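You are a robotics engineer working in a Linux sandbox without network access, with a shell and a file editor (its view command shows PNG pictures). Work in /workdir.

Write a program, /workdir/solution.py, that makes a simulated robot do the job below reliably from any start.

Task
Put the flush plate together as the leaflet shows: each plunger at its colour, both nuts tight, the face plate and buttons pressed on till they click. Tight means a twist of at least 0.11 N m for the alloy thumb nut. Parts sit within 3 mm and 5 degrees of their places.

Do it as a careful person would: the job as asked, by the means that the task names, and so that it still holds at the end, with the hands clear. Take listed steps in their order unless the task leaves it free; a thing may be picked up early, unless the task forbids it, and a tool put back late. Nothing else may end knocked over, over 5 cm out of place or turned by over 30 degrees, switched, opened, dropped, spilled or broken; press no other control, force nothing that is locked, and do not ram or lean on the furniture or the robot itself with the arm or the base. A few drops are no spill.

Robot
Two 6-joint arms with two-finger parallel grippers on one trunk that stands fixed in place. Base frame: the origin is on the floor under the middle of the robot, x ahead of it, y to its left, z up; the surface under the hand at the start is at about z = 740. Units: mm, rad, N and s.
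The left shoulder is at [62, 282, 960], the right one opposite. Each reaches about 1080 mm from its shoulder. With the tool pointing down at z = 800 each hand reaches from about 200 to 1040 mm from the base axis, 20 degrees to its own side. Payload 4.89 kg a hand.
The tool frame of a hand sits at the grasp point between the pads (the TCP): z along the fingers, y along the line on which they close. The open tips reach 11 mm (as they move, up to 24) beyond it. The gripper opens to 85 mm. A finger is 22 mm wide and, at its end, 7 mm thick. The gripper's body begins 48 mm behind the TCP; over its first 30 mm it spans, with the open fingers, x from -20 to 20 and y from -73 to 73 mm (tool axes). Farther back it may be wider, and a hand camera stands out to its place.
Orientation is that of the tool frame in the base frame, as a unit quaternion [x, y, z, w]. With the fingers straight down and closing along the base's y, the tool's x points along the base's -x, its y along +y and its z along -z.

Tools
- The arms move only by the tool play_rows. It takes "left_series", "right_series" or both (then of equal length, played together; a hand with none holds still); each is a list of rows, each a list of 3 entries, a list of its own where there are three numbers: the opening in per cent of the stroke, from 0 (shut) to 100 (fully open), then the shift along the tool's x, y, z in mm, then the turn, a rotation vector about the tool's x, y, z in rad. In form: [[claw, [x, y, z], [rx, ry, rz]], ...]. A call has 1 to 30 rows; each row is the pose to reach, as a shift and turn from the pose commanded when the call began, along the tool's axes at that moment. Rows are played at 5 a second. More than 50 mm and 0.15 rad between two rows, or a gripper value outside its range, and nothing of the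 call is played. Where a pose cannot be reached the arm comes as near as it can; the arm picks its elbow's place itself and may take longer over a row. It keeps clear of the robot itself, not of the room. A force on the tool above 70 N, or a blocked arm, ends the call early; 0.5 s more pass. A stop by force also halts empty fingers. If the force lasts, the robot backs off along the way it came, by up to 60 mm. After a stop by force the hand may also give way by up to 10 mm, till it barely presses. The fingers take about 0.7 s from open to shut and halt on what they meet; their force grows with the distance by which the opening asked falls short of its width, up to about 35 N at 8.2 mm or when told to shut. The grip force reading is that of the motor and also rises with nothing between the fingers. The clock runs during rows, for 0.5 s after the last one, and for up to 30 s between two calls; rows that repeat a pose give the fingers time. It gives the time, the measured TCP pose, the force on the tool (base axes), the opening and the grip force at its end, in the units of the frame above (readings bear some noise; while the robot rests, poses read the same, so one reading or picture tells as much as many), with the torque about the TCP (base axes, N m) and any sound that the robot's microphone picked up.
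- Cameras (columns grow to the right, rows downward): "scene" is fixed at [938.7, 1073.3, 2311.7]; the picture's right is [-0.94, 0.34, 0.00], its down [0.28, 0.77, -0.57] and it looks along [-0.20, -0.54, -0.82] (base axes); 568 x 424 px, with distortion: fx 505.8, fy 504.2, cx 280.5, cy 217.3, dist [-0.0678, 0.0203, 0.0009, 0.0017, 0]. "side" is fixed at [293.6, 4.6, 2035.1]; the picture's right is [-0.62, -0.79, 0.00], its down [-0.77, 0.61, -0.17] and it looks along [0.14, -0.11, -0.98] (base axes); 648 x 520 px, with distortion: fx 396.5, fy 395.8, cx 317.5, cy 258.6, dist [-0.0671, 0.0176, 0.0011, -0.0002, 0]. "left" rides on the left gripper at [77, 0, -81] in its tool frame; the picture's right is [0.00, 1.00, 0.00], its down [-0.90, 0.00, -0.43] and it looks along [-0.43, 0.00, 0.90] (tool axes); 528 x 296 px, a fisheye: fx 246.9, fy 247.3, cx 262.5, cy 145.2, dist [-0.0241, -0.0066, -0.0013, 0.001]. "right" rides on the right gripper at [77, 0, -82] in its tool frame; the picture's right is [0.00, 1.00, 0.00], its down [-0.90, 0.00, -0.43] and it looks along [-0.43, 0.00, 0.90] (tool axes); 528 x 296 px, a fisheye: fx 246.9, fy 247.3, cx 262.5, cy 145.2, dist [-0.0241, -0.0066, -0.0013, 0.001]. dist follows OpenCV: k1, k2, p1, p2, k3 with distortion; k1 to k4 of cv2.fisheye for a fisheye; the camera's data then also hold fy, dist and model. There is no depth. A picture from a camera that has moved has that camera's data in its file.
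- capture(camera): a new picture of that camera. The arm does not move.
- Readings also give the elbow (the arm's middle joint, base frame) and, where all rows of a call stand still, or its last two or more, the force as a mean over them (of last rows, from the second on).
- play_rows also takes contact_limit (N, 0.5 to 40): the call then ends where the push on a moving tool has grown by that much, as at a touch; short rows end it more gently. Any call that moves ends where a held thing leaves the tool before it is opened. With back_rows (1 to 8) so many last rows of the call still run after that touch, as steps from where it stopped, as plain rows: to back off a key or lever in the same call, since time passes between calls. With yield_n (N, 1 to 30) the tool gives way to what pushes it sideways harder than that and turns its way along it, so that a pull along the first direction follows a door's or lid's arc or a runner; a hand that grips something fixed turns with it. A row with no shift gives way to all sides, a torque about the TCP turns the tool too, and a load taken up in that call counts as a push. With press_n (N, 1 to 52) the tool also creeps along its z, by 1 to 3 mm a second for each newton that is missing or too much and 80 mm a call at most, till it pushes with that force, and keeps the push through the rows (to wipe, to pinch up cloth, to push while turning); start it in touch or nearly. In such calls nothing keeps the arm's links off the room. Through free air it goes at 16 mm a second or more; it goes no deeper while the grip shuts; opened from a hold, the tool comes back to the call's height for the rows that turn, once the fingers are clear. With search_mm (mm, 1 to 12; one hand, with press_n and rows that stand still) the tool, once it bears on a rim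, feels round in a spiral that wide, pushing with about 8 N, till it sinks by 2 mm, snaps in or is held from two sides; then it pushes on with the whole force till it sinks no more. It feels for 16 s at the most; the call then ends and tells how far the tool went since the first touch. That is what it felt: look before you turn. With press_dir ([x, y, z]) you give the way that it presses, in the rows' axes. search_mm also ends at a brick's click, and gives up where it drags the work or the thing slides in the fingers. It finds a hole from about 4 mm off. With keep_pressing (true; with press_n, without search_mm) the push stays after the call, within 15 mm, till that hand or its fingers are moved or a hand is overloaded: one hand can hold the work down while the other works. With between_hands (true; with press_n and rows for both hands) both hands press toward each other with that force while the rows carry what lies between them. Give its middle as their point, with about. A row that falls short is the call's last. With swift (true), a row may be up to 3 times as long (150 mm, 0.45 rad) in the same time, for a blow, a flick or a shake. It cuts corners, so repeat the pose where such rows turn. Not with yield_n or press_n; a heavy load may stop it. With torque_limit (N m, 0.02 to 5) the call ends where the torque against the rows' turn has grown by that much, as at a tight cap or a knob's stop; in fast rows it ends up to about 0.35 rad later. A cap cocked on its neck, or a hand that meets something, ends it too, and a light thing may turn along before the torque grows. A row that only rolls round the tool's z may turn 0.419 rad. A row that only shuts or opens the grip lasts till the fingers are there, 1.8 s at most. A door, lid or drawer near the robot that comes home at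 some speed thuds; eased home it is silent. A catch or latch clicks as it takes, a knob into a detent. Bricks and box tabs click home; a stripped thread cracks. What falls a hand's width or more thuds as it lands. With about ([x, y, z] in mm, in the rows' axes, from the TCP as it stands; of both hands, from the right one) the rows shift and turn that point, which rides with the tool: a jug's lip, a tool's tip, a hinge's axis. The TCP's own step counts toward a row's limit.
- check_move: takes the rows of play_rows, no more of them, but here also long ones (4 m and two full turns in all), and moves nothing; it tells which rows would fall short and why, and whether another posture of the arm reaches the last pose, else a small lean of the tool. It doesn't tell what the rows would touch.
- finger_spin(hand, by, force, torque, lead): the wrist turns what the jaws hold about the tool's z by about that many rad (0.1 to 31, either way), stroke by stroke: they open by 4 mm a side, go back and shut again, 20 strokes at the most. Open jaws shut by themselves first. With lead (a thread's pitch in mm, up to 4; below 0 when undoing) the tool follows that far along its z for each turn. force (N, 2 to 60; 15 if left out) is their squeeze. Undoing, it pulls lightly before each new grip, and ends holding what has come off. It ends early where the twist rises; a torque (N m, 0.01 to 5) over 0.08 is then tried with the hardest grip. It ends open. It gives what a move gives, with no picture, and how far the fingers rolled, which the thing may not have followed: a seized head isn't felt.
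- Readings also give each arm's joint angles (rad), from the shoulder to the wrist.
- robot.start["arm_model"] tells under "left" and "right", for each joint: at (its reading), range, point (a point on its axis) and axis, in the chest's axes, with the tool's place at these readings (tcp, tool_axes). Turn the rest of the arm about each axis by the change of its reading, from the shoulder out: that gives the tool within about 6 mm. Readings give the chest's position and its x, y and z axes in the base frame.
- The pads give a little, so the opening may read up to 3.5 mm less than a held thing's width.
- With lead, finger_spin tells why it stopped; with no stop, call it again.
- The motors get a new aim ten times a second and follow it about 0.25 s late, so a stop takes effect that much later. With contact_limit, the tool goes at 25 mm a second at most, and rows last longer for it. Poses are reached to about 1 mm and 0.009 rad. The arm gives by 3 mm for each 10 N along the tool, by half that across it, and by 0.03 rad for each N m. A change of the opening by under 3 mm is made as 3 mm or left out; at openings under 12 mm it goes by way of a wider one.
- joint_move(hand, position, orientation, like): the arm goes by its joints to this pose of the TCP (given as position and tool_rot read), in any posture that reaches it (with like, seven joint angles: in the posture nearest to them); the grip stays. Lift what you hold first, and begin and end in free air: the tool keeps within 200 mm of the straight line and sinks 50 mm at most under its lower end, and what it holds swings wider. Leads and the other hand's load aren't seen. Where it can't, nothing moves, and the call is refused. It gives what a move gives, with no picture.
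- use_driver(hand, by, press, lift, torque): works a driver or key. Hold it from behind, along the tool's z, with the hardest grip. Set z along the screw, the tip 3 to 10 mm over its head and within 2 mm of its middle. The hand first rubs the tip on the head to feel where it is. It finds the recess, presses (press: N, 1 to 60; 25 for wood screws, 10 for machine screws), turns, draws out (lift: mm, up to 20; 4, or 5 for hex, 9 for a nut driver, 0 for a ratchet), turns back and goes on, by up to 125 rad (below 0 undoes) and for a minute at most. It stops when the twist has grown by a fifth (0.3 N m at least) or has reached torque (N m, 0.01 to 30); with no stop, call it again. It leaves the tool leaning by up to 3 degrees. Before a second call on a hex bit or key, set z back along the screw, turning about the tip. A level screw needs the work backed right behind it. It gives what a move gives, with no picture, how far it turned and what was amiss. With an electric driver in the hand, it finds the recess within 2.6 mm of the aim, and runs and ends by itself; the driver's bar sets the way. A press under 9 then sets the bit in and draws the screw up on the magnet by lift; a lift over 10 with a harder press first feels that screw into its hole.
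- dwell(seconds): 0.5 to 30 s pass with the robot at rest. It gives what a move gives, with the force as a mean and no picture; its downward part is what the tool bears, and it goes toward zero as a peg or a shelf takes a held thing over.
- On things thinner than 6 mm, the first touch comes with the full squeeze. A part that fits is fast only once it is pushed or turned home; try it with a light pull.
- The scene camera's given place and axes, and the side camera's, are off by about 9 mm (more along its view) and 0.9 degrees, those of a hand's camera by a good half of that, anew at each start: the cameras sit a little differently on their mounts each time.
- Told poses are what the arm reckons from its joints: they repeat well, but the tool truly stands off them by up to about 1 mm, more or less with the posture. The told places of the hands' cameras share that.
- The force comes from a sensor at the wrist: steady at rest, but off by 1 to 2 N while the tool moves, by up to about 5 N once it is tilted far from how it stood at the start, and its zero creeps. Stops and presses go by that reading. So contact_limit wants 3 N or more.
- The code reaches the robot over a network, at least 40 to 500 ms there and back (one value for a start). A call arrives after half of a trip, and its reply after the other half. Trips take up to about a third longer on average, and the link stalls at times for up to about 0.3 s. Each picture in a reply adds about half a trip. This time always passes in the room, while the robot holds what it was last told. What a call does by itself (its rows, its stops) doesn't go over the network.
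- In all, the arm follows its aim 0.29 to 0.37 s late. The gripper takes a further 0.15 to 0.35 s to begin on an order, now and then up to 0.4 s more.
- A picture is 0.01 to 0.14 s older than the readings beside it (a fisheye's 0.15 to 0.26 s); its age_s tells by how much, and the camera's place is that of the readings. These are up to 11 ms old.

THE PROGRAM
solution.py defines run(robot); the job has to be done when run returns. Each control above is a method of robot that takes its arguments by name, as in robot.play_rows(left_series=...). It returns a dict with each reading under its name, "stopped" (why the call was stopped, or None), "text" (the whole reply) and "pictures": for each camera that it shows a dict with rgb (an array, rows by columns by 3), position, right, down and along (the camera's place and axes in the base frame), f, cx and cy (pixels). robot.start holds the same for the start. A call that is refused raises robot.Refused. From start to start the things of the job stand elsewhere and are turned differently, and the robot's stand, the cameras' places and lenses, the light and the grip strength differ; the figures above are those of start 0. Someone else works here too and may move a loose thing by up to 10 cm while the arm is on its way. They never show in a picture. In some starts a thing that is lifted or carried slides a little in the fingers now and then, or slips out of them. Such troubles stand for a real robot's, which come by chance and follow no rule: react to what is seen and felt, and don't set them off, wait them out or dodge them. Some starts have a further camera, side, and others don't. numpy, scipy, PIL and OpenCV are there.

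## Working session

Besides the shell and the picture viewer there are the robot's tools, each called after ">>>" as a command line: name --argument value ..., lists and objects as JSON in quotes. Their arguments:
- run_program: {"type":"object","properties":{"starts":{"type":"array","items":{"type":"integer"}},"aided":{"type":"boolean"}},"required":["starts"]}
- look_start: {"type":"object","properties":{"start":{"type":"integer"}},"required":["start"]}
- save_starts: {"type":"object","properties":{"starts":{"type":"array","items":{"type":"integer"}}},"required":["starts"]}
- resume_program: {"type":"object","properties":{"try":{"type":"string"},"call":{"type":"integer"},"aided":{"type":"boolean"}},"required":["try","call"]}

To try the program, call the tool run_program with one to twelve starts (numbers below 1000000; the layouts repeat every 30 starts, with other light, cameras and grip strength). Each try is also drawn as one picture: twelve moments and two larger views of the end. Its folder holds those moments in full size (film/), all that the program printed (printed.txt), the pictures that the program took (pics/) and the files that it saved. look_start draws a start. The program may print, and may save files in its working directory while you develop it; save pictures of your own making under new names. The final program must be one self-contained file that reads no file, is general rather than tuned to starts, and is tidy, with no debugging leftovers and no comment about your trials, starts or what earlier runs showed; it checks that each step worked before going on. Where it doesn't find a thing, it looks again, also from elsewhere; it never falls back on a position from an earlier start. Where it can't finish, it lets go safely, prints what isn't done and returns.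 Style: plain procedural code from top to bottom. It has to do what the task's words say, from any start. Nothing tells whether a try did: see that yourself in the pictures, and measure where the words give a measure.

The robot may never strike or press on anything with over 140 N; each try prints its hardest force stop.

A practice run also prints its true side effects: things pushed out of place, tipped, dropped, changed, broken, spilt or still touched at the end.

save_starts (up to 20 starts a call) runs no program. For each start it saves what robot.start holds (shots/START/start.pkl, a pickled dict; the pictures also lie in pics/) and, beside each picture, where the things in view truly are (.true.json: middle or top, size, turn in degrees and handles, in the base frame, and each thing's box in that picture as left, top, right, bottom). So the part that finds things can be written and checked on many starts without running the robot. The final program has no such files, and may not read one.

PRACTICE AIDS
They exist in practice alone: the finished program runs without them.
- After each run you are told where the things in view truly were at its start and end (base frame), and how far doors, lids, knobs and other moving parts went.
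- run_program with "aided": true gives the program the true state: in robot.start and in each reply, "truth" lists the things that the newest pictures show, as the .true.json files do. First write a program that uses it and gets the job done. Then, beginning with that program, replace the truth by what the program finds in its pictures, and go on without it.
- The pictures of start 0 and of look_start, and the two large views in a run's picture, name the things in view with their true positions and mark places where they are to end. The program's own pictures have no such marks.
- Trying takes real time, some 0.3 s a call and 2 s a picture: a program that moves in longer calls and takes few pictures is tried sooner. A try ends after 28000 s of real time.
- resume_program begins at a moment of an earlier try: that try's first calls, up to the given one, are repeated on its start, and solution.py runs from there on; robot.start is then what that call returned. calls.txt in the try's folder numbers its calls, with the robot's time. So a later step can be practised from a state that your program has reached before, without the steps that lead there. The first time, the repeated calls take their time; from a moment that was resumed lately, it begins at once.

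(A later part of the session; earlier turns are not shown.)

```bash
cd /workdir && cat src/d_plan.py
```

```text
# ---------------------------------------------------------------- planning grasps
# For each part: its width between the pads, the openings to take it and to let it go, where the finger tips go
# along its axis, where the pads may touch it, and the tilts at which it may be set down, with a price for each.
# From a small tilt it falls upright; a large one is a stop on the way.

def shaft(low, high):
    return np.outer(np.linspace(low, high, int(high - low)), UP)


STEM = {"width": 14.0, "take": 40, "leave": 26, "tips": 4.0, "touch": shaft(3, 23), "rests": {0: 0, 1.17: 1.5}}
FOOT = {"width": 12.0, "take": 38, "leave": 24, "touch": shaft(-23, -4), "rests": {}}
KNOB = {"tips": 2.5, "touch": shaft(-9, 9), "rests": {0: 0, 0.2: 0.5, 0.42: 1.5, np.pi / 2: 1.5}}
GRIPS = {
    "spring": {"width": 26.4, "take": 45, "leave": 38, "tips": -3.0, "touch": shaft(-12, 12),
               "rests": {0: 0, 0.17: 0.5, 0.35: 1.5}},
    "blue plunger": STEM,
    "green plunger": STEM,
    "nut": {"width": 19.6, "take": 35, "leave": 30, "tips": -3.0, "touch": shaft(-5.5, 5.5),
            "rests": {0: 0, 0.25: 0.3, 0.5: 0.9, 1.7: 1.0, 1.85: 1.5}},
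    "large button": {"width": 58.0, "take": 74, "leave": 68, **KNOB},
    "small button": {"width": 41.6, "take": 58, "leave": 52, **KNOB},
    "bar": {"width": 32.0, "take": 50, "leave": 44, "tips": -2.2},
    "plate": {"width": 37.6, "take": 60, "leave": 46, "tips": -3.5},
}
BY_THE_ENDS = {"spring": {"width": 26.0, "take": 44, "leave": 38, "touch": ring(0, 0, 12, 0)[0][::2], "rests": {}},
               "nut": {"width": 11.0, "take": 28, "leave": 22, "touch": ring(0, 0, 7, 0)[0], "rests": {}}}
MOST_LEAN = 0.97


def hand_points(grasp):
    """In the tool frame: points where the fingers sweep as they shut, and coarser ones on the rest of the hand."""
    tip, outer = tip_depth(grasp["width"]), grasp["take"] / 2
    finger = np.concatenate([block((-11, 11), (grasp["width"] / 2, outer + 7.5), (tip - 15, tip), 5.5),
                             block((-7.5, 7.5), (outer + 7.5, outer + 13.5), (tip - 36, tip - 5), 8)])
    links = block((-20, 20), (0, outer + 28), (-66, tip - 39), 20)
    return (np.concatenate([finger, finger * [1, -1, 1]]),
            np.concatenate([links, links * [1, -1, 1], block((-55, 40), (-40, 40), (-170, -72), 26),
                            block((45, 100), (-17, 17), (-112, -74), 24)]))


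def neighbours(thing, least):
    """All other things, save the round ones that were seen less surely than so."""
    return [other for other in all_but(thing) if other["kind"] not in ROUND or sureness(other) >= least]


def obstacles(things, tight):
    """Height maps for the fingers, for what is merely close to them and for the rest of the hand."""
    return [heights(things, margin) for margin in (1, 6, 3 if tight else 12)]


def narrowed(grasp, tight):
    return {**grasp, "take": grasp["width"] + 7} if tight else grasp


def hand_room(maps, points, positions, rotation):
    """The least gap under the hand at tool positions, and the share of the fingers that comes close to things."""
    fingers, body = (positions[..., None, :] + part @ rotation.T for part in points)
    return (np.minimum(room(maps[0], fingers), room(maps[2], body) - 3),
            np.mean(fingers[..., 2] < height_at(maps[1], fingers) + 1, axis=-1))


def room(height_map, cloud):
    """The least gap between a cloud of points and what is under it."""
    return np.min(cloud[..., 2] - height_at(height_map, cloud), axis=-1)


def arm_fits(hand, pose, height_map, spare=1.0):
    wrists = posture(hand, pose)["wrists"][:, None] + block((-50, 50), (-50, 50), (-62, -62), 50)
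    return reachable(hand, pose, spare) and room(height_map, wrists.reshape(-1, 3)) > 20


def straight_grasps(hand, thing, others, tight):
    """Grasps along an upright part's axis, the cheapest first."""
    kind, pose = thing["kind"], thing["pose"]
    grasp = narrowed(GRIPS[kind], tight)
    points, maps = hand_points(grasp), obstacles(others, tight)
    headings = {"bar": [0, np.pi], "plate": [-np.pi / 2, np.pi / 2]}.get(kind, np.arange(24) * np.pi / 12)
    shifts = {"bar": 6 * np.arange(-14, 15) if tight else 12 * np.arange(-2, 3), "plate": [3.9]}.get(kind, [0])
    outward = unit(np.cross(pose[0] - state["shoulder"][hand], UP))
    found = []
    for heading, shift, lean, lift in product(headings, shifts, [0] if kind in ROUND else [0, 0.06, 0.12], [0, 1, 2]):
        rotation = turn(lean * outward) @ pose[1] @ yawed(heading) @ DOWN
        tips = placed(pose, [shift, 0, grasp["tips"] + lift + 15 * lean])
        tool = tips - tip_depth(grasp["width"]) * rotation[:, 2], rotation
        gap, crowding = hand_room(maps, points, *tool)
        if gap > 0.8 and arm_fits(hand, tool, maps[2]):
            price = 30 * lean + lift + abs(shift) / 25 + 20 * crowding + 0.3 * abs(posture(hand, tool)["roll"])
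            found.append({"price": price, "tool": tool, "grasp": grasp, "ending": swing(pose[1][:, 2], UP) @ rotation})
    return sorted(found, key=lambda plan: plan["price"])


def pad_cover(kind, grasp, middles, attitude):
    """How many millimetres of a part lie on the pads, for places of its middle in the tool frame."""
    def inside(offsets):
        points = middles[:, None] + offsets
        return np.minimum(11 - np.abs(points[..., 0]), 18 - np.abs(points[..., 2] - tip_depth(grasp["width"]) + 18))

    covered = np.clip(inside(grasp["touch"] @ attitude.T) / 3.5, 0, 1).sum(axis=1)
    collar = np.outer(np.linspace(-14, 14, 15), np.cross(attitude[:, 2], [0, 1, 0]))
    return covered * (inside(collar).max(axis=1) < -3) if "plunger" in kind else covered


def leaning_grasps(hand, thing, others, tight):
    """Grasps of a round part however it lies, each with the tool's attitude to set it down in, the cheapest first."""
    kind, (middle, attitude) = thing["kind"], thing["pose"]
    maps, axis = obstacles(others, tight), attitude[:, 2]
    ways = [(GRIPS[kind], way * unit(np.cross(UP, axis))) for way in (1, -1)]
    if abs(axis[2]) > 0.998:
        ways = [(GRIPS[kind], yawed(k * np.pi / 6)[:, 1]) for k in range(12)]
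    elif "plunger" in kind:
        ways += [(FOOT, closing) for _, closing in ways]
    elif abs(axis[2]) < 0.2 and kind in BY_THE_ENDS:
        ways += [(BY_THE_ENDS[kind], way * unit(axis * [1, 1, 0])) for way in (1, -1)]
    found = []
    for grasp, closing in ways:
        grasp = narrowed(grasp, tight)
        points, tip = hand_points(grasp), tip_depth(grasp["width"])
        places = block((-24, 24), (0, 0), (tip - 16, tip + 20), 1.5)[::2]
        now = np.arctan2(np.cross(UP, axis) @ closing, axis[2])
        changes = {wrapped(way * rest - now): price for rest, price in grasp["rests"].items()
                   for way in (1, -1) if rest == 0 or rest < abs(now) - 0.15}
        changes.setdefault(0, 12.0 if thing.get("moved") else 3.0)
        for lean in np.linspace(-MOST_LEAN, MOST_LEAN, 3 if axis[2] > 0.998 else 23):
            rotation = turn(lean * closing) @ np.c_[np.cross(UP, closing), closing, -UP]
            covered = pad_cover(kind, grasp, places, rotation.T @ attitude)
            middles, covered = places[covered > 2.5], covered[covered > 2.5]
            gap, crowding = hand_room(maps, points, middle - middles @ rotation.T, rotation)
            prices = 8 / covered + 0.01 * np.abs(middles[:, 0]) + price_of_gap(gap + 0.4) + 8 * crowding
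            for change, price in changes.items():
                if abs(lean + change) <= MOST_LEAN and len(middles):
                    righting = turn(change * closing)
                    up = (righting @ rotation)[2]
                    lowest = np.min(np.concatenate(points) @ up)
                    gap = standing_height(kind, righting @ attitude) + lowest - middles @ up
                    total = prices + price_of_gap(gap) + price + lean ** 2 + (lean + change) ** 2
                    tool = middle - rotation @ middles[total.argmin()], rotation
                    if np.isfinite(total.min()) and arm_fits(hand, tool, maps[2]):
                        found.append({"price": total.min(), "tool": tool, "grasp": grasp,
                                      "ending": righting @ rotation})
    return sorted(found, key=lambda plan: plan["price"])


def price_of_gap(gap):
    return np.where(gap > 1.2, 0.3 * np.maximum(3.5 - gap, 0), np.inf)


def overlap(height_map, cloud, shifts):
    """The share of a cloud of points that lies within or under things, after each of the shifts."""
    return np.mean(cloud[:, 2] + 2.5 < height_at(height_map, cloud + shifts[:, None]), axis=1)


def way_out(thing):
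    """The least shift that gets a part out from under what is mounted, if a small one does."""
    shifts = np.array(sorted(block((-6, 6), (-6, 6), (0, 0), 1.01)[::2], key=length))
    cloud = np.concatenate(clouds(thing["kind"], thing["pose"]))
    near = heights(mounted(), 2) - 3
    return shifts[np.argmax(overlap(near, cloud, shifts) == 0)]


def fingers_behind(hand, thing, shift, before, after):
    """Ways to dip the shut fingers in behind a part and push it by a shift, each with its price."""
    middle, cloud = thing["pose"][0], np.concatenate(clouds(thing["kind"], thing["pose"]))
    way, across, tip = unit(shift), unit(np.cross(UP, shift)), tip_depth(0)
    line = cloud[np.abs((cloud - middle) @ across) < 9]
    line = line[line @ way < np.min(line @ way) + 12]
    rear, backs = middle + np.min((line - middle) @ way) * way, np.arange(1.0, 15)
    fingers, body = hand_points({"width": 0, "take": 0})
    points = np.concatenate([fingers, block((-11, 11), (-7, 7), (tip - 12, tip), 2)]), body
    found = []
    for lean, roll in [(0, np.pi / 2), (0, -np.pi / 2), *product((0, 0.35, 0.6, 0.8, -0.85), (0, np.pi))]:
        rotation = turn(lean * across) @ np.c_[-way, across, -UP] @ yawed(roll)
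        tips = points[0] @ rotation.T
        lowest = tips[tips[:, 2] < tips[:, 2].min() + 0.1].mean(axis=0)
        places = rear - np.outer(backs, way) - lowest
        places[:, 2] += 1 - hand_room(before, points, places, rotation)[0]
        places[:, 2] = np.maximum(places[:, 2], line[:, 2].min() + 2 - lowest[2])
        depths = np.minimum(line[:, 2].max() - places[:, 2] - lowest[2], 5)
        for k in [k for k in np.argsort(-depths - 0.02 * backs) if depths[k] > max(-2.5, depths.max() - 1.5)][::3]:
            ahead = tips[tips[:, 2] < lowest[2] + max(depths[k], 2)] + places[k]
            push, tool = shift + ((rear - ahead) @ way).min() * way, (places[k], rotation)
            path = places[k] + np.outer(np.linspace(0, 1, 8), push)
            if hand_room(after, points, path, rotation)[0].min() > -0.5 and arm_fits(hand, tool, after[2]):
                found.append({"price": abs(lean) + 5 - depths[k], "tool": tool, "push": push})
                break
    return found


def is_new(tool, tried):
    misses = [compose(inverse(other), tool) for other in tried]
    return all(length(shift) > 6 or length(turn_vector(rotation)) > 0.3 for shift, rotation in misses)


def push_plan(hand, thing, tried):
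    """For a part with no room round it: a shift, if possible one after which it can be grasped, and how to push it."""
    kind, pose, others = thing["kind"], thing["pose"], neighbours(thing, 0.5)
    cloud, count = np.concatenate(clouds(kind, pose)), 16 if kind in ROUND else 4
    shifts = np.array([yawed(2 * np.pi * k / count) @ unit(pose[1][:, 0] * [1, 1, 0]) * far
                       for k in range(count) for far in (9, 13, 20, 30, 45, 65)])
    solid, before, after = heights(others), obstacles(others + [thing], True), obstacles(others, True)
    blocked = np.max([overlap(solid, cloud, share * shifts) for share in np.linspace(0.04, 1, 25)], axis=0)
    blocked = np.maximum(blocked - overlap(solid, cloud, np.zeros((1, 3))), 0)
    crowded = sum(overlap(heights(others, margin), cloud, shifts) for margin in (6, 14, 24))
    prices = crowded + 30 * blocked + np.linalg.norm(shifts, axis=1) / 500
    found = [{**plan, "price": plan["price"] + 2 * prices[k], "shift": shifts[k]}
             for k in np.argsort(prices)[:60] if blocked[k] < 0.05
             for plan in fingers_behind(hand, thing, shifts[k], before, after) if is_new(plan["tool"], tried)]
    found.sort(key=lambda plan: plan["price"])
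    for plan in found[:10 if kind in ROUND else 80]:
        moved = {"kind": kind, "pose": (pose[0] + plan["shift"] - 3 * unit(plan["shift"]), pose[1])}
        if (leaning_grasps if kind in ROUND else straight_grasps)(hand, moved, others, True):
            return plan
    return found[0] if found else None


def free_place(hand, rotation):
    """A tool pose, leaning like the given one, that sets the held part down on a level, free spot."""
    held = state["held"]
    kind, points, usual = held["kind"], hand_points(held["grasp"]), state["hand for"][held["kind"]]
    attitude = rotation @ held["pose"][1]
    others, window = heights(all_but()), np.ones((57, 57), np.uint8)
    highest, lowest = cv2.dilate(others, window if kind in ROUND else window[:21, :21]), cv2.erode(others, window)
    maps = [heights(all_but(), margin) for margin in (10, 10, 22)]
    spots = block((450, 780), (-480, 480), (0, 0), 15)[::2]
    for spot in sorted(spots, key=lambda spot: abs(length((spot - measured(hand)[0])[:2]) - 40)):
        level = float(height_at(highest, spot))
        found = []
        if level <= min(height_at(lowest, spot), state["table"] + 10):
            for heading in np.arange(16) * np.pi / 8:
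                there = spot + (level + standing_height(kind, attitude)) * UP, yawed(heading) @ attitude
                under, tool = np.concatenate(clouds(kind, there)), compose(there, inverse(held["pose"]))
                arm = posture(hand, tool)
                if (height_at(highest, under).max() <= level and (kind in ROUND or 0.35 < abs(arm["roll"]) < 2.7)
                        and hand_room(maps, points, *tool)[0] > -3.5 and arm_fits(hand, tool, maps[2], 30)
                        and reachable(usual, upright_tool(usual, spot + (level + 100) * UP), 20)):
                    found.append((abs(abs(arm["roll"]) - 0.8) + arm["sideways"] - arm["wrists"][:, 2].min() / 50, tool))
        if found:
            return min(found, key=lambda entry: entry[0])[1]
    return held["taken at"]
```

```bash
cd /workdir && cat src/a_base.py src/b_vision.py
```

```text
"""Puts the flush plate together: springs, plungers, bar, nuts, face plate and buttons, in this order.

The hand cameras find the parts by fitting their outlines to the edges in the pictures. Each part is looked at
from near by, righted on the table if it doesn't stand, and lowered onto its seat by touch. Units: mm, rad, N.
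"""
from itertools import product

import cv2
import numpy as np
from scipy import ndimage
from scipy.spatial.transform import Rotation

UP = np.array([0.0, 0.0, 1.0])
DOWN = np.diag([-1.0, 1.0, -1.0])
SIDE = {"left": 1, "right": -1}
STROKE = 85.0
CARRY = 125.0
state = {}


# ---------------------------------------------------------------- geometry

def turn(vector):
    return Rotation.from_rotvec(vector).as_matrix()


def turn_vector(matrix):
    return Rotation.from_matrix(matrix).as_rotvec()


def yawed(angle):
    return turn([0, 0, angle])


def length(vector):
    return float(np.linalg.norm(vector))


def unit(vector):
    return np.asarray(vector, float) / (length(vector) + 1e-12)


def wrapped(angle):
    return (angle + np.pi) % (2 * np.pi) - np.pi


def angle_between(a, b):
    return float(np.arctan2(length(np.cross(a, b)), np.dot(a, b)))


def swing(a, b):
    """The least turn that brings direction a to direction b."""
    axis = np.cross(a, b)
    return turn(unit(axis if length(axis) > 1e-9 else [1, 0, 0]) * angle_between(a, b))


def compose(a, b):
    """A pose is a pair: position and rotation matrix."""
    return a[0] + a[1] @ b[0], a[1] @ b[1]


def inverse(a):
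    return -a[1].T @ a[0], a[1].T


def placed(pose, points):
    return np.asarray(points, float) @ pose[1].T + pose[0]


def raised(pose, height):
    return pose[0] + height * UP, pose[1]


def at_height(pose, z):
    return raised(pose, z - pose[0][2])


# ---------------------------------------------------------------- arms

def note(reply):
    state["reading"] = reply
    state["clicked"] |= any(line.startswith("heard") and ("snap" in line or "click" in line)
                            for line in reply["text"].splitlines())
    return reply


def measured(hand):
    reading = state["reading"]
    return (np.array(reading[hand + "_position"], float),
            Rotation.from_quat(reading[hand + "_tool_rot"]).as_matrix())


def width(hand):
    return state["reading"][hand + "_width"]


def tip_depth(opening):
    """How far the finger tips reach beyond the TCP at this opening."""
    return float(np.interp(opening, [0, 17, 34, 46, 59, 72, 85], [23.8, 24.2, 23.0, 21.3, 18.9, 15.4, 10.7]))


def posture(hand, pose):
    """The arm's bearing, its stretch, the roll of its last joint and its wrist centres."""
    position, rotation = pose
    shoulder = state["shoulder"][hand]
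    wrist = position - 242 * rotation[:, 2]
    out = wrist - shoulder
    bearing = np.arctan2(out[1], out[0]) + SIDE[hand] * np.arcsin(133.3 / max(134.0, length(out[:2])))
    across = np.array([-np.sin(bearing), np.cos(bearing), 0])
    link = unit(np.cross(rotation[:, 2], across))
    middle = wrist - 100 * link
    inner = middle + SIDE[hand] * 133.3 * across
    roll = np.arctan2(np.cross(link, rotation[:, 0]) @ rotation[:, 2], -link @ rotation[:, 0])
    return {"bearing": bearing, "stretch": length(inner - shoulder), "roll": roll,
            "wrists": np.array([wrist, middle, inner]), "sideways": abs(rotation[:, 2] @ across)}


def reachable(hand, pose, spare=6.0):
    arm = posture(hand, pose)
    return 190 < arm["stretch"] < 816 - spare and abs(arm["roll"]) < 2.98 and arm["sideways"] < 0.9


def upright_tool(hand, position, roll=0.0):
    """The fingers straight down, rolled by so much from the middle of the last joint's range."""
    position = np.array(position, float)
    return position, yawed(posture(hand, (position, DOWN))["bearing"] + roll) @ DOWN


def lean_and_yaw(hand, pose):
    """A tool's lean and its yaw, the latter counted the way that the last joint can turn."""
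    lean = swing(-UP, pose[1][:, 2])
    level = lean.T @ pose[1] @ DOWN
    arm = posture(hand, pose)
    near = arm["bearing"] + arm["roll"]
    return turn_vector(lean), near + wrapped(np.arctan2(level[1, 0], level[0, 0]) - near)


def poses_between(hand, a, b, step):
    lean_a, yaw_a = lean_and_yaw(hand, a)
    lean_b, yaw_b = lean_and_yaw(hand, b)
    shift, lean, yaw = length(b[0] - a[0]), length(lean_b - lean_a), abs(yaw_b - yaw_a)
    only_roll = shift < 1e-6 and lean < 1e-6
    count = max(1, int(np.ceil(yaw / 0.41 if only_roll else max(shift / step, (lean + yaw) / 0.145))))
    return [(a[0] + s * (b[0] - a[0]),
             turn(lean_a + s * (lean_b - lean_a)) @ yawed(yaw_a + s * (yaw_b - yaw_a)) @ DOWN)
            for s in np.arange(1, count + 1) / count]


def play(hand, poses, **options):
    """Plays poses as rows, in as many calls as they need."""
    while True:
        poses, rows = poses_between(hand, measured(hand), poses[0], 48.1) + poses[1:], []
        for pose in poses[:30]:
            shift, rotation = compose(inverse(measured(hand)), pose)
            if rows and length(turn_vector(rotation)) > 2.7:
                break
            rows.append([100 * state["opening"][hand] / STROKE, shift.tolist(), turn_vector(rotation).tolist()])
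        reply = note(state["robot"].play_rows(**{hand + "_series": rows}, **options))
        if reply["stopped"] or len(rows) == len(poses) or not is_at(hand, poses[len(rows) - 1], 3.0):
            return reply
        poses = poses[len(rows):]


def is_at(hand, pose, leeway=1.0):
    shift, rotation = compose(inverse(measured(hand)), pose)
    return length(shift) < 5 * leeway and length(turn_vector(rotation)) < 0.04 * leeway


def move(hand, *goals, step=48.0, rest=0, **options):
    poses, last = [], measured(hand)
    for goal in goals:
        poses += poses_between(hand, last, goal, step)
        last = goal
    return play(hand, poses + [last] * rest, **options)


def grip(hand, opening):
    opening = float(np.clip(opening, 0, STROKE))
    if opening != state["opening"][hand]:
        state["opening"][hand] = opening
        play(hand, [measured(hand)])


def within_reach(hand, pose):
    """The pose, drawn toward the shoulder as far as needed."""
    toward = unit((state["shoulder"][hand] - pose[0]) * [1, 1, 0])
    for shift in range(0, 400, 2):
        if posture(hand, (pose[0] + shift * toward, pose[1]))["stretch"] < 810:
            break
    return pose[0] + shift * toward, pose[1]


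def travel(hand, goal, height=CARRY, by_way_of=None):
    """Goes up to a height above the table, across and down to the goal, and tells whether it got there."""
    here = measured(hand)
    top, over = (within_reach(hand, at_height(pose, max(pose[0][2], state["table"] + height)))
                 for pose in (here, goal))
    goals = [top] if top[0][2] > here[0][2] + 2 else []
    if by_way_of is not None:
        goals.append((np.array([*by_way_of, top[0][2]]), top[1]))
    last = goals[-1] if goals else here
    lean, yaw = lean_and_yaw(hand, last)
    missing = lean_and_yaw(hand, over)[1] - yaw
    extra = np.sign(missing) * max(0.0, abs(missing) - 0.145 * length(over[0] - last[0]) / 48)
    if abs(extra) > 0.3 and by_way_of is None:
        goals.append((last[0], turn(lean) @ yawed(yaw + extra) @ DOWN))
    if over[0][2] > goal[0][2] + 2:
        goals.append(over)
    return not move(hand, *goals, goal, rest=1)["stopped"] and is_at(hand, goal, 2.0)


def park(hand):
    goal = upright_tool(hand, state["shoulder"][hand] + [400, SIDE[hand] * 90, 30], -SIDE[hand])
    if not is_at(hand, goal, 4.0):
        travel(hand, goal, 150)


def begin(robot):
    start = robot.start
    state.clear()
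    state.update(robot=robot, reading=start, table=740.0, opening={}, shoulder={}, mount={}, held=None,
                 things=[], mounted=[], lost={}, frame=None, leaflet=None, surveys=0, stale=False, clicked=False)
    for hand in SIDE:
        base = np.array(start["arm_model"][hand]["point"][0])
        state["shoulder"][hand] = np.array(start["chest position"]) + base @ np.array(start["chest axes"])
        state["opening"][hand] = STROKE
        picture = start["pictures"][hand]
        state["mount"][hand] = (camera_axes(picture).T @ (picture["position"] - measured(hand)[0]), np.eye(3))


# ---------------------------------------------------------------- cameras

def camera_axes(picture):
    return turn(turn_vector(np.array([picture["right"], picture["down"], picture["along"]]).T))


def look(hand):
    picture = state["robot"].capture(camera=hand)["pictures"][hand]
    return prepared({"hand": hand, "image": picture["rgb"].astype(np.float32), "told": camera_axes(picture),
                     "tool": measured(hand), "opening": width(hand), "dist": np.array(picture["dist"]),
                     "focal": np.array([picture["f"], picture["fy"]]),
                     "middle": np.array([picture["cx"], picture["cy"]])})


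def aiming(hand, target, distance, roll=0.0, lean=0.0):
    """A tool pose with the target in the middle of the picture; a lean over 0 looks more from the side."""
    rotation = upright_tool(hand, target, roll)[1] @ turn([0, -lean, 0])
    camera = np.array(target, float) - distance * rotation @ [-0.43, 0, 0.90]
    return within_reach(hand, (camera - rotation @ [77, 0, -81], rotation))


def eye(view, mount=None):
    offset, twist = mount or state["mount"][view["hand"]]
    return view["tool"][0] + view["told"] @ offset, view["told"] @ twist


def pixels(view, points, mount=None):
    position, axes = eye(view, mount)
    local = (points - position) @ axes
    radius = np.hypot(local[..., 0], local[..., 1]) + 1e-9
    angle = np.minimum(np.arctan2(radius, local[..., 2]), 1.6)
    bent = angle * np.polyval([*view["dist"][::-1], 1.0], angle * angle)
    return view["middle"] + view["focal"] * local[..., :2] * (bent / radius)[..., None]


def sampled(image, places):
    places = places.astype(np.float32)
    return cv2.remap(image, places[..., 0], places[..., 1], cv2.INTER_LINEAR)


def block(x, y, z, spacing):
    return np.array(np.meshgrid(*[np.linspace(a, b, 2 + int(abs(b - a) / spacing)) for a, b in (x, y, z)])
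                    ).reshape(3, -1).T


def finger_pieces(opening):
    """Pads and links of both fingers as convex clouds of points in the tool frame."""
    inner, tip = opening / 2, tip_depth(opening)
    sections = [(11, (inner, tip), (inner + 7.5, tip), (inner, tip - 38), (inner + 8, tip - 38), 2.5),
                (7.5, (inner + 6, tip - 5), (inner + 13.5, tip - 6), (inner + 6, tip - 40), (inner + 14, tip - 40), 5),
                (20, (inner + 1, tip - 38), (inner + 28, tip - 43), (6, -78), (72, -70), 7)]
    found = []
    for half, a, b, c, d, spacing in sections:
        x, s, t = block((-half, half), (0, 22), (0, 38), spacing).T / np.array([[1], [22], [38]])
        y, z = np.array([a, b, c, d]).T @ [(1 - s) * (1 - t), s * (1 - t), (1 - s) * t, s * t]
        found += [np.c_[x, y, z], np.c_[x, -y, z]]
    return found


def without(view, solids, margin=2):
    """The view with the convex clouds of points blanked out."""
    hidden = np.zeros(view["clear"].shape, np.uint8)
    for cloud in solids:
        cv2.fillConvexPoly(hidden, cv2.convexHull(np.round(pixels(view, cloud)).astype(np.int32)), 1)
    hidden = cv2.dilate(hidden, np.ones((2 * margin + 1,) * 2, np.uint8))
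    return {**view, "clear": view["clear"] * (1 - hidden)}


def past_fingers(view, margin=2):
    return without(view, [placed(view["tool"], piece) for piece in finger_pieces(view["opening"])], margin)


def prepared(view):
    """Adds to a view which pixels lie within the lens's circle, and the colour of the wood in it."""
    image = view["image"]
    lines, columns = np.indices(image.shape[:2])
    lit = cv2.blur(image.max(axis=2), (3, 3)) > 9
    lit |= np.hypot(columns - view["middle"][0], lines - view["middle"][1]) < view["focal"][0]
    clear = cv2.erode(lit.astype(np.uint8), np.ones((7, 7), np.uint8), borderValue=0)
    warmth = (image[..., 0] - image[..., 2]) / (image[..., 0] + image[..., 2] + 20)
    wood = np.median(image[warmth >= min(0.11, np.percentile(warmth, 90))], axis=0)
    return {**view, "clear": clear, "wood": np.maximum(wood, 20)}


# ---------------------------------------------------------------- shapes
# A shape is given about its middle. Cylinders: x, y, radius, bottom, top. Boxes: half length, half width,
# bottom, top. Circles (holes and dots): x, y, radius, z, and whether they face up or down.

POSTS = [(x, y, 5.9, 4.0, 54.5) for x in (-100, 100) for y in (-62, 62)]
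STUDS = [(x, 0, radius, 4.0, top) for x in (-92, 92) for radius, top in ((8.0, 35.0), (2.5, 53.5))]
SLEEVES = [(x, 0, 9.7, 4.0, 22.0) for x in (-45, 45)]
DOTS = {"blue": (-45, -52, 8.0, 5.0, 1), "green": (45, -52, 8.0, 5.0, 1)}
PLUNGER = {"cylinders": [(0, 0, 6.0, -23.0, -1.6), (0, 0, 15.0, -1.6, 1.0), (0, 0, 6.9, 1.0, 22.5)]}
SHAPES = {
    "spring": {"cylinders": [(0, 0, 12.75, -12.0, 12.0)],
               "circles": [(0, 0, 11.0, 12.6, 1), (0, 0, 11.0, -12.6, -1)]},
    "blue plunger": PLUNGER,
    "green plunger": PLUNGER,
    "nut": {"cylinders": [(0, 0, 9.8, -5.5, 5.5)], "circles": [(0, 0, 2.6, 5.5, 1), (0, 0, 3.8, -5.5, -1)]},
    "large button": {"cylinders": [(0, 0, 28.7, -9.5, 9.1)]},
    "small button": {"cylinders": [(0, 0, 20.7, -9.5, 9.1)]},
    "holder": {"cylinders": [(0, 0, 14.0, -10.0, 10.0)], "circles": [(0, 0, 6.7, 10.0, 1)]},
    "bar": {"boxes": [(104.0, 16.0, -3.7, 3.8)],
            "circles": [(x, 0, r, 3.8, 1) for x, r in ((-92, 2.9), (-45, 7.6), (45, 7.6), (92, 2.9))]},
    "plate": {"boxes": [(122.0, 82.5, 1.5, 6.0)], "circles": [(-45, 0, 29.5, 6.0, 1), (45, 0, 21.5, 6.0, 1)]},
    "board": {"boxes": [(132.0, 147.0, 8.9, 9.0)]},
    "frame": {"boxes": [(116.0, 76.9, 0.0, 16.0)], "cylinders": POSTS + SLEEVES,
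              "circles": [*DOTS.values(), (-45, 0, 6.5, 22.0, 1), (45, 0, 6.5, 22.0, 1)]},
}


def ring(x, y, radius, z):
    count = int(np.clip(3.5 * radius, 16, 56))
    angle = (np.arange(count) + 0.5) * 2 * np.pi / count
    out = np.c_[np.cos(angle), np.sin(angle), np.zeros(count)]
    return radius * out + [x, y, z], out[:, [1, 0, 2]] * [-1, 1, 0], out


def stroke(a, b, spacing):
    count = max(1, int(length(b - a) / spacing))
    return a + np.outer((np.arange(count) + 0.5) / count, b - a), np.tile(unit(b - a), (count, 1))


def outline(shape, viewpoint):
    """Points and directions of the edges that are seen from a viewpoint, all in the shape's frame."""
    edges = []
    for x, y, radius, bottom, top in shape.get("cylinders", []):
        for z, facing in ((top, 1), (bottom, -1)):
            points, along, out = ring(x, y, radius, z)
            seen = (np.sum((viewpoint - points) * out, axis=1) > 0) | (facing * (viewpoint[2] - z) > 0)
            edges.append((points[seen], along[seen]))
        away = viewpoint[:2] - [x, y]
        if length(away) > 1.5 * radius:
            for angle in np.arctan2(away[1], away[0]) + np.arccos(radius / length(away)) * np.array([-1, 1]):
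                foot = np.array([x + radius * np.cos(angle), y + radius * np.sin(angle), bottom])
                edges.append(stroke(foot, foot + (top - bottom) * UP, 2.5))
    for x, y, radius, z, facing in shape.get("circles", []):
        if facing * unit(viewpoint - [x, y, z])[2] > 0.25:
            edges.append(ring(x, y, radius, z)[:2])
    for half_x, half_y, bottom, top in shape.get("boxes", []):
        corners = np.array([[1, -1, 0], [1, 1, 0], [-1, 1, 0], [-1, -1, 0]]) * [half_x, half_y, 0]
        for a, b in zip(corners, np.roll(corners, -1, axis=0)):
            edges.append(stroke(a + top * UP, b + top * UP, 5.0))
            if unit(viewpoint - a) @ unit(a + b) > 0 and top - bottom > 1:
                edges.append(stroke(a + bottom * UP, b + bottom * UP, 5.0))
    points, along = (np.concatenate(part) for part in zip(*edges))
    sight = viewpoint - points
    seen = np.ones(len(points), bool)
    for x, y, radius, bottom, top in shape.get("cylinders", []):
        ends = np.sort((np.array([[bottom + 0.2], [top - 0.2]]) - points[:, 2]) / (sight[:, 2] + 1e-9), axis=0)
        offset = points[:, :2] - [x, y]
        nearest = -np.sum(offset * sight[:, :2], axis=1) / (np.sum(sight[:, :2] ** 2, axis=1) + 1e-9)
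        nearest = np.clip(nearest, np.maximum(ends[0], 0), np.maximum(ends[1], 0))
        seen &= (ends[1] < 0) | (np.linalg.norm(offset + nearest[:, None] * sight[:, :2], axis=1) > radius - 0.3)
    return points[seen], along[seen]


def drums(cylinders):
    return [np.concatenate([ring(x, y, radius, z)[0] for z in ends]) for x, y, radius, *ends in cylinders]


def hoops(circles, bottom):
    """The walls of holes, in short pieces."""
    rims = [np.stack([ring(x, y, radius, z)[0] for z in (bottom, top)], axis=1) for x, y, radius, top, _ in circles]
    return [np.roll(rim, -k, axis=0)[:5].reshape(-1, 3) for rim in rims for k in range(0, len(rim), 4)]


def walls(half_x, half_y, *ends):
    return [wall for side in (-1, 1) for wall in (
        block((-half_x, half_x), (side * (half_y - 3), side * half_y), ends, 20),
        block((side * (half_x - 3), side * half_x), (-half_y, half_y), ends, 20))]


def pieces(kind):
    """The room that a thing takes up, as convex clouds of points in its own frame."""
    if kind == "frame":
        return [block((-116, 116), (-77, 77), (0, 4), 20)] + walls(116, 77, 0, 16) + drums(POSTS + STUDS + SLEEVES)
    boxes = {"bar": (104, 16, -4, 4), "plate": (122, 82.5, -6, 6), "board": (135, 150, 0, 9)}
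    if kind in boxes:
        half_x, half_y, *ends = boxes[kind]
        return [block((-half_x, half_x), (-half_y, half_y), ends, 10)]
    return drums(SHAPES[kind]["cylinders"])


def clouds(kind, pose):
    return [placed(pose, piece) for piece in pieces(kind)]


# ---------------------------------------------------------------- fitting shapes to pictures

def drawn(view, shape, pose):
    """A shape's edge points in its own frame and in the picture, with their normals there."""
    points, along = outline(shape, placed(inverse(pose), eye(view)[0]))
    places = pixels(view, placed(pose, points))
    along = pixels(view, placed(pose, points + 0.1 * along)) - places
    along /= np.linalg.norm(along, axis=1, keepdims=True) + 1e-12
    return points, places, along[:, ::-1] * [1, -1]


def edges_near(view, shape, pose, reach):
    """Looks for an edge within reach (pixels) across each point of the outline."""
    points, places, normals = drawn(view, shape, pose)
    seen = sampled(view["clear"], places[None])[0] > 0
    points, places, normals = points[seen], places[seen], normals[seen]
    if not seen.any():
        return points, places, normals, np.zeros(0), np.zeros(0)
    steps = np.arange(-reach - 1.25, reach + 1.3, 0.25)
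    lines = places[:, None] + steps[:, None] * normals[:, None]
    along = normals[:, None, ::-1] * [1, -1]
    profile = sum(sampled(view["image"], lines + k * along) for k in (-0.8, 0, 0.8)) / 3
    slope = np.linalg.norm(profile[:, 6:] - profile[:, :-6], axis=2)
    steps = steps[5:-5]
    before, here, after = slope[:, :-4], slope[:, 2:-2], slope[:, 4:]
    crests = here * ((here >= slope[:, 1:-3]) & (here >= slope[:, 3:-1]))
    best = np.arange(len(points)), np.argmax(crests * (1 - 0.5 * (steps / reach) ** 2), axis=1)
    bend = np.minimum(before[best] - 2 * here[best] + after[best], -1e-3)
    offset = steps[best[1]] + np.clip(0.25 * (before[best] - after[best]) / bend, -0.25, 0.25)
    contrast = crests[best] / (np.linalg.norm(profile, axis=2).mean(axis=1) + 100)
    return points, places + offset[:, None] * normals, normals, contrast ** 2 / (contrast ** 2 + 0.06 ** 2), offset


def support(views, shape, pose):
    """The share of the visible outline that lies on edges."""
    found = [edges_near(view, shape, pose, 2.0)[3:] for view in views]
    strength, offset = (np.concatenate(part) for part in zip(*found))
    return float(np.sum(strength * np.exp(-offset ** 2 / 1.5)) / (len(offset) + 5))


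def fit(views, shape, pose, slack, reaches=(3.0, 2.0, 1.5, 1.5), with_camera=False):
    """Moves a shape onto the edges in the views, within a slack of shift and turn along its own axes.

    If with_camera is set, the place of the camera on its hand is adjusted together with it."""
    hand = views[0]["hand"]
    mount = state["mount"][hand]
    scale = np.array([*slack, *([8.0] * 3 + [0.02] * 3 if with_camera else [0.0] * 6)])
    free = np.flatnonzero(scale)
    change = np.zeros(12)

    def changed(values):
        d = values * scale
        camera = (mount[0] + d[6:9], mount[1] @ turn(d[9:])) if with_camera else None
        return compose(pose, (d[:3], turn(d[3:6]))), camera

    def misses(values):
        there, camera = changed(values)
        return np.concatenate([np.sum((pixels(view, placed(there, points), camera) - places) * normals, axis=1)
                               for view, (points, places, normals, _, _) in zip(views, found)])

    for reach in reaches:
        found = [edges_near(view, shape, changed(change)[0], reach) for view in views]
        strength = np.concatenate([edges[3] for edges in found])
        miss = misses(change)
        slopes = np.array([misses(change + 1e-3 * np.eye(12)[k]) - miss for k in free]).T / 1e-3
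        step = np.zeros(len(free))
        for _ in range(5):
            weights = strength / (1 + ((miss + slopes @ step) / (0.35 * reach)) ** 2)
            step = -np.linalg.solve(slopes.T * weights @ slopes + np.eye(len(free)),
                                    slopes.T @ (weights * miss) + change[free])
        change[free] += step
        state["mount"][hand] = changed(change)[1] or mount
    return changed(change)[0]


def with_edges(view, blur):
    """Adds to a view, for eight directions, how surely an edge runs across that direction at each pixel."""
    image = cv2.GaussianBlur(view["image"], (0, 0), 0.6)
    level = np.linalg.norm(image, axis=2) + 100
    dx, dy = (cv2.Sobel(image, cv2.CV_32F, *order, scale=1 / 8) for order in ((1, 0), (0, 1)))
    slopes = [np.linalg.norm(np.cos(a) * dx + np.sin(a) * dy, axis=2) / level for a in np.arange(8) * np.pi / 8]
    maps = []
    for k in range(8):
        excess = np.maximum(slopes[k] - 1.3 * slopes[k - 4], 0) ** 2
        sure = np.where(view["clear"] > 0, excess / (excess + 0.03 ** 2), 0.15).astype(np.float32)
        maps.append(cv2.GaussianBlur(sure, (0, 0), blur))
    return {**view, "edges": np.array(maps)}


def directions(spacing, most_tilt):
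    """Straight up and rings of tilted directions about it."""
    found = []
    for lean in np.arange(0, most_tilt + 1e-6, spacing):
        count = max(1, int(round(2 * np.pi * np.sin(lean) / spacing)))
        found += [yawed(2 * np.pi * k / count) @ [np.sin(lean), 0, np.cos(lean)] for k in range(count)]
    return found


def best_shift(views, shape, pose, shifts):
    """The shift of the pose that lays its outline best on edges, and how well."""
    total = np.zeros(len(shifts))
    for view in views:
        sure = view["edges"]
        _, places, normals = drawn(view, shape, pose)
        every = 1 + len(places) // 70
        places, normals = places[::every], normals[::every]
        moved = pixels(view, pose[0] + shifts) - pixels(view, pose[0])
        column, line = (np.clip(places[:, k] + moved[:, k, None] + 0.5, 0, sure.shape[2 - k] - 1).astype(int)
                        for k in range(2))
        heading = np.round(np.arctan2(normals[:, 1], normals[:, 0]) * 8 / np.pi).astype(int) % 8
        total += sure[heading, line, column].mean(axis=1)
    return total.max() / len(views), (pose[0] + shifts[total.argmax()], pose[1])


def standing_height(kind, rotation):
    """How high a thing's middle is above what it rests on."""
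    return -float(np.min(np.concatenate(pieces(kind)) @ rotation[2]))


def tilt(pose):
    return angle_between(pose[1][:, 2], UP)


def levelled(pose):
    return pose[0], swing(pose[1][:, 2], UP) @ pose[1]
```

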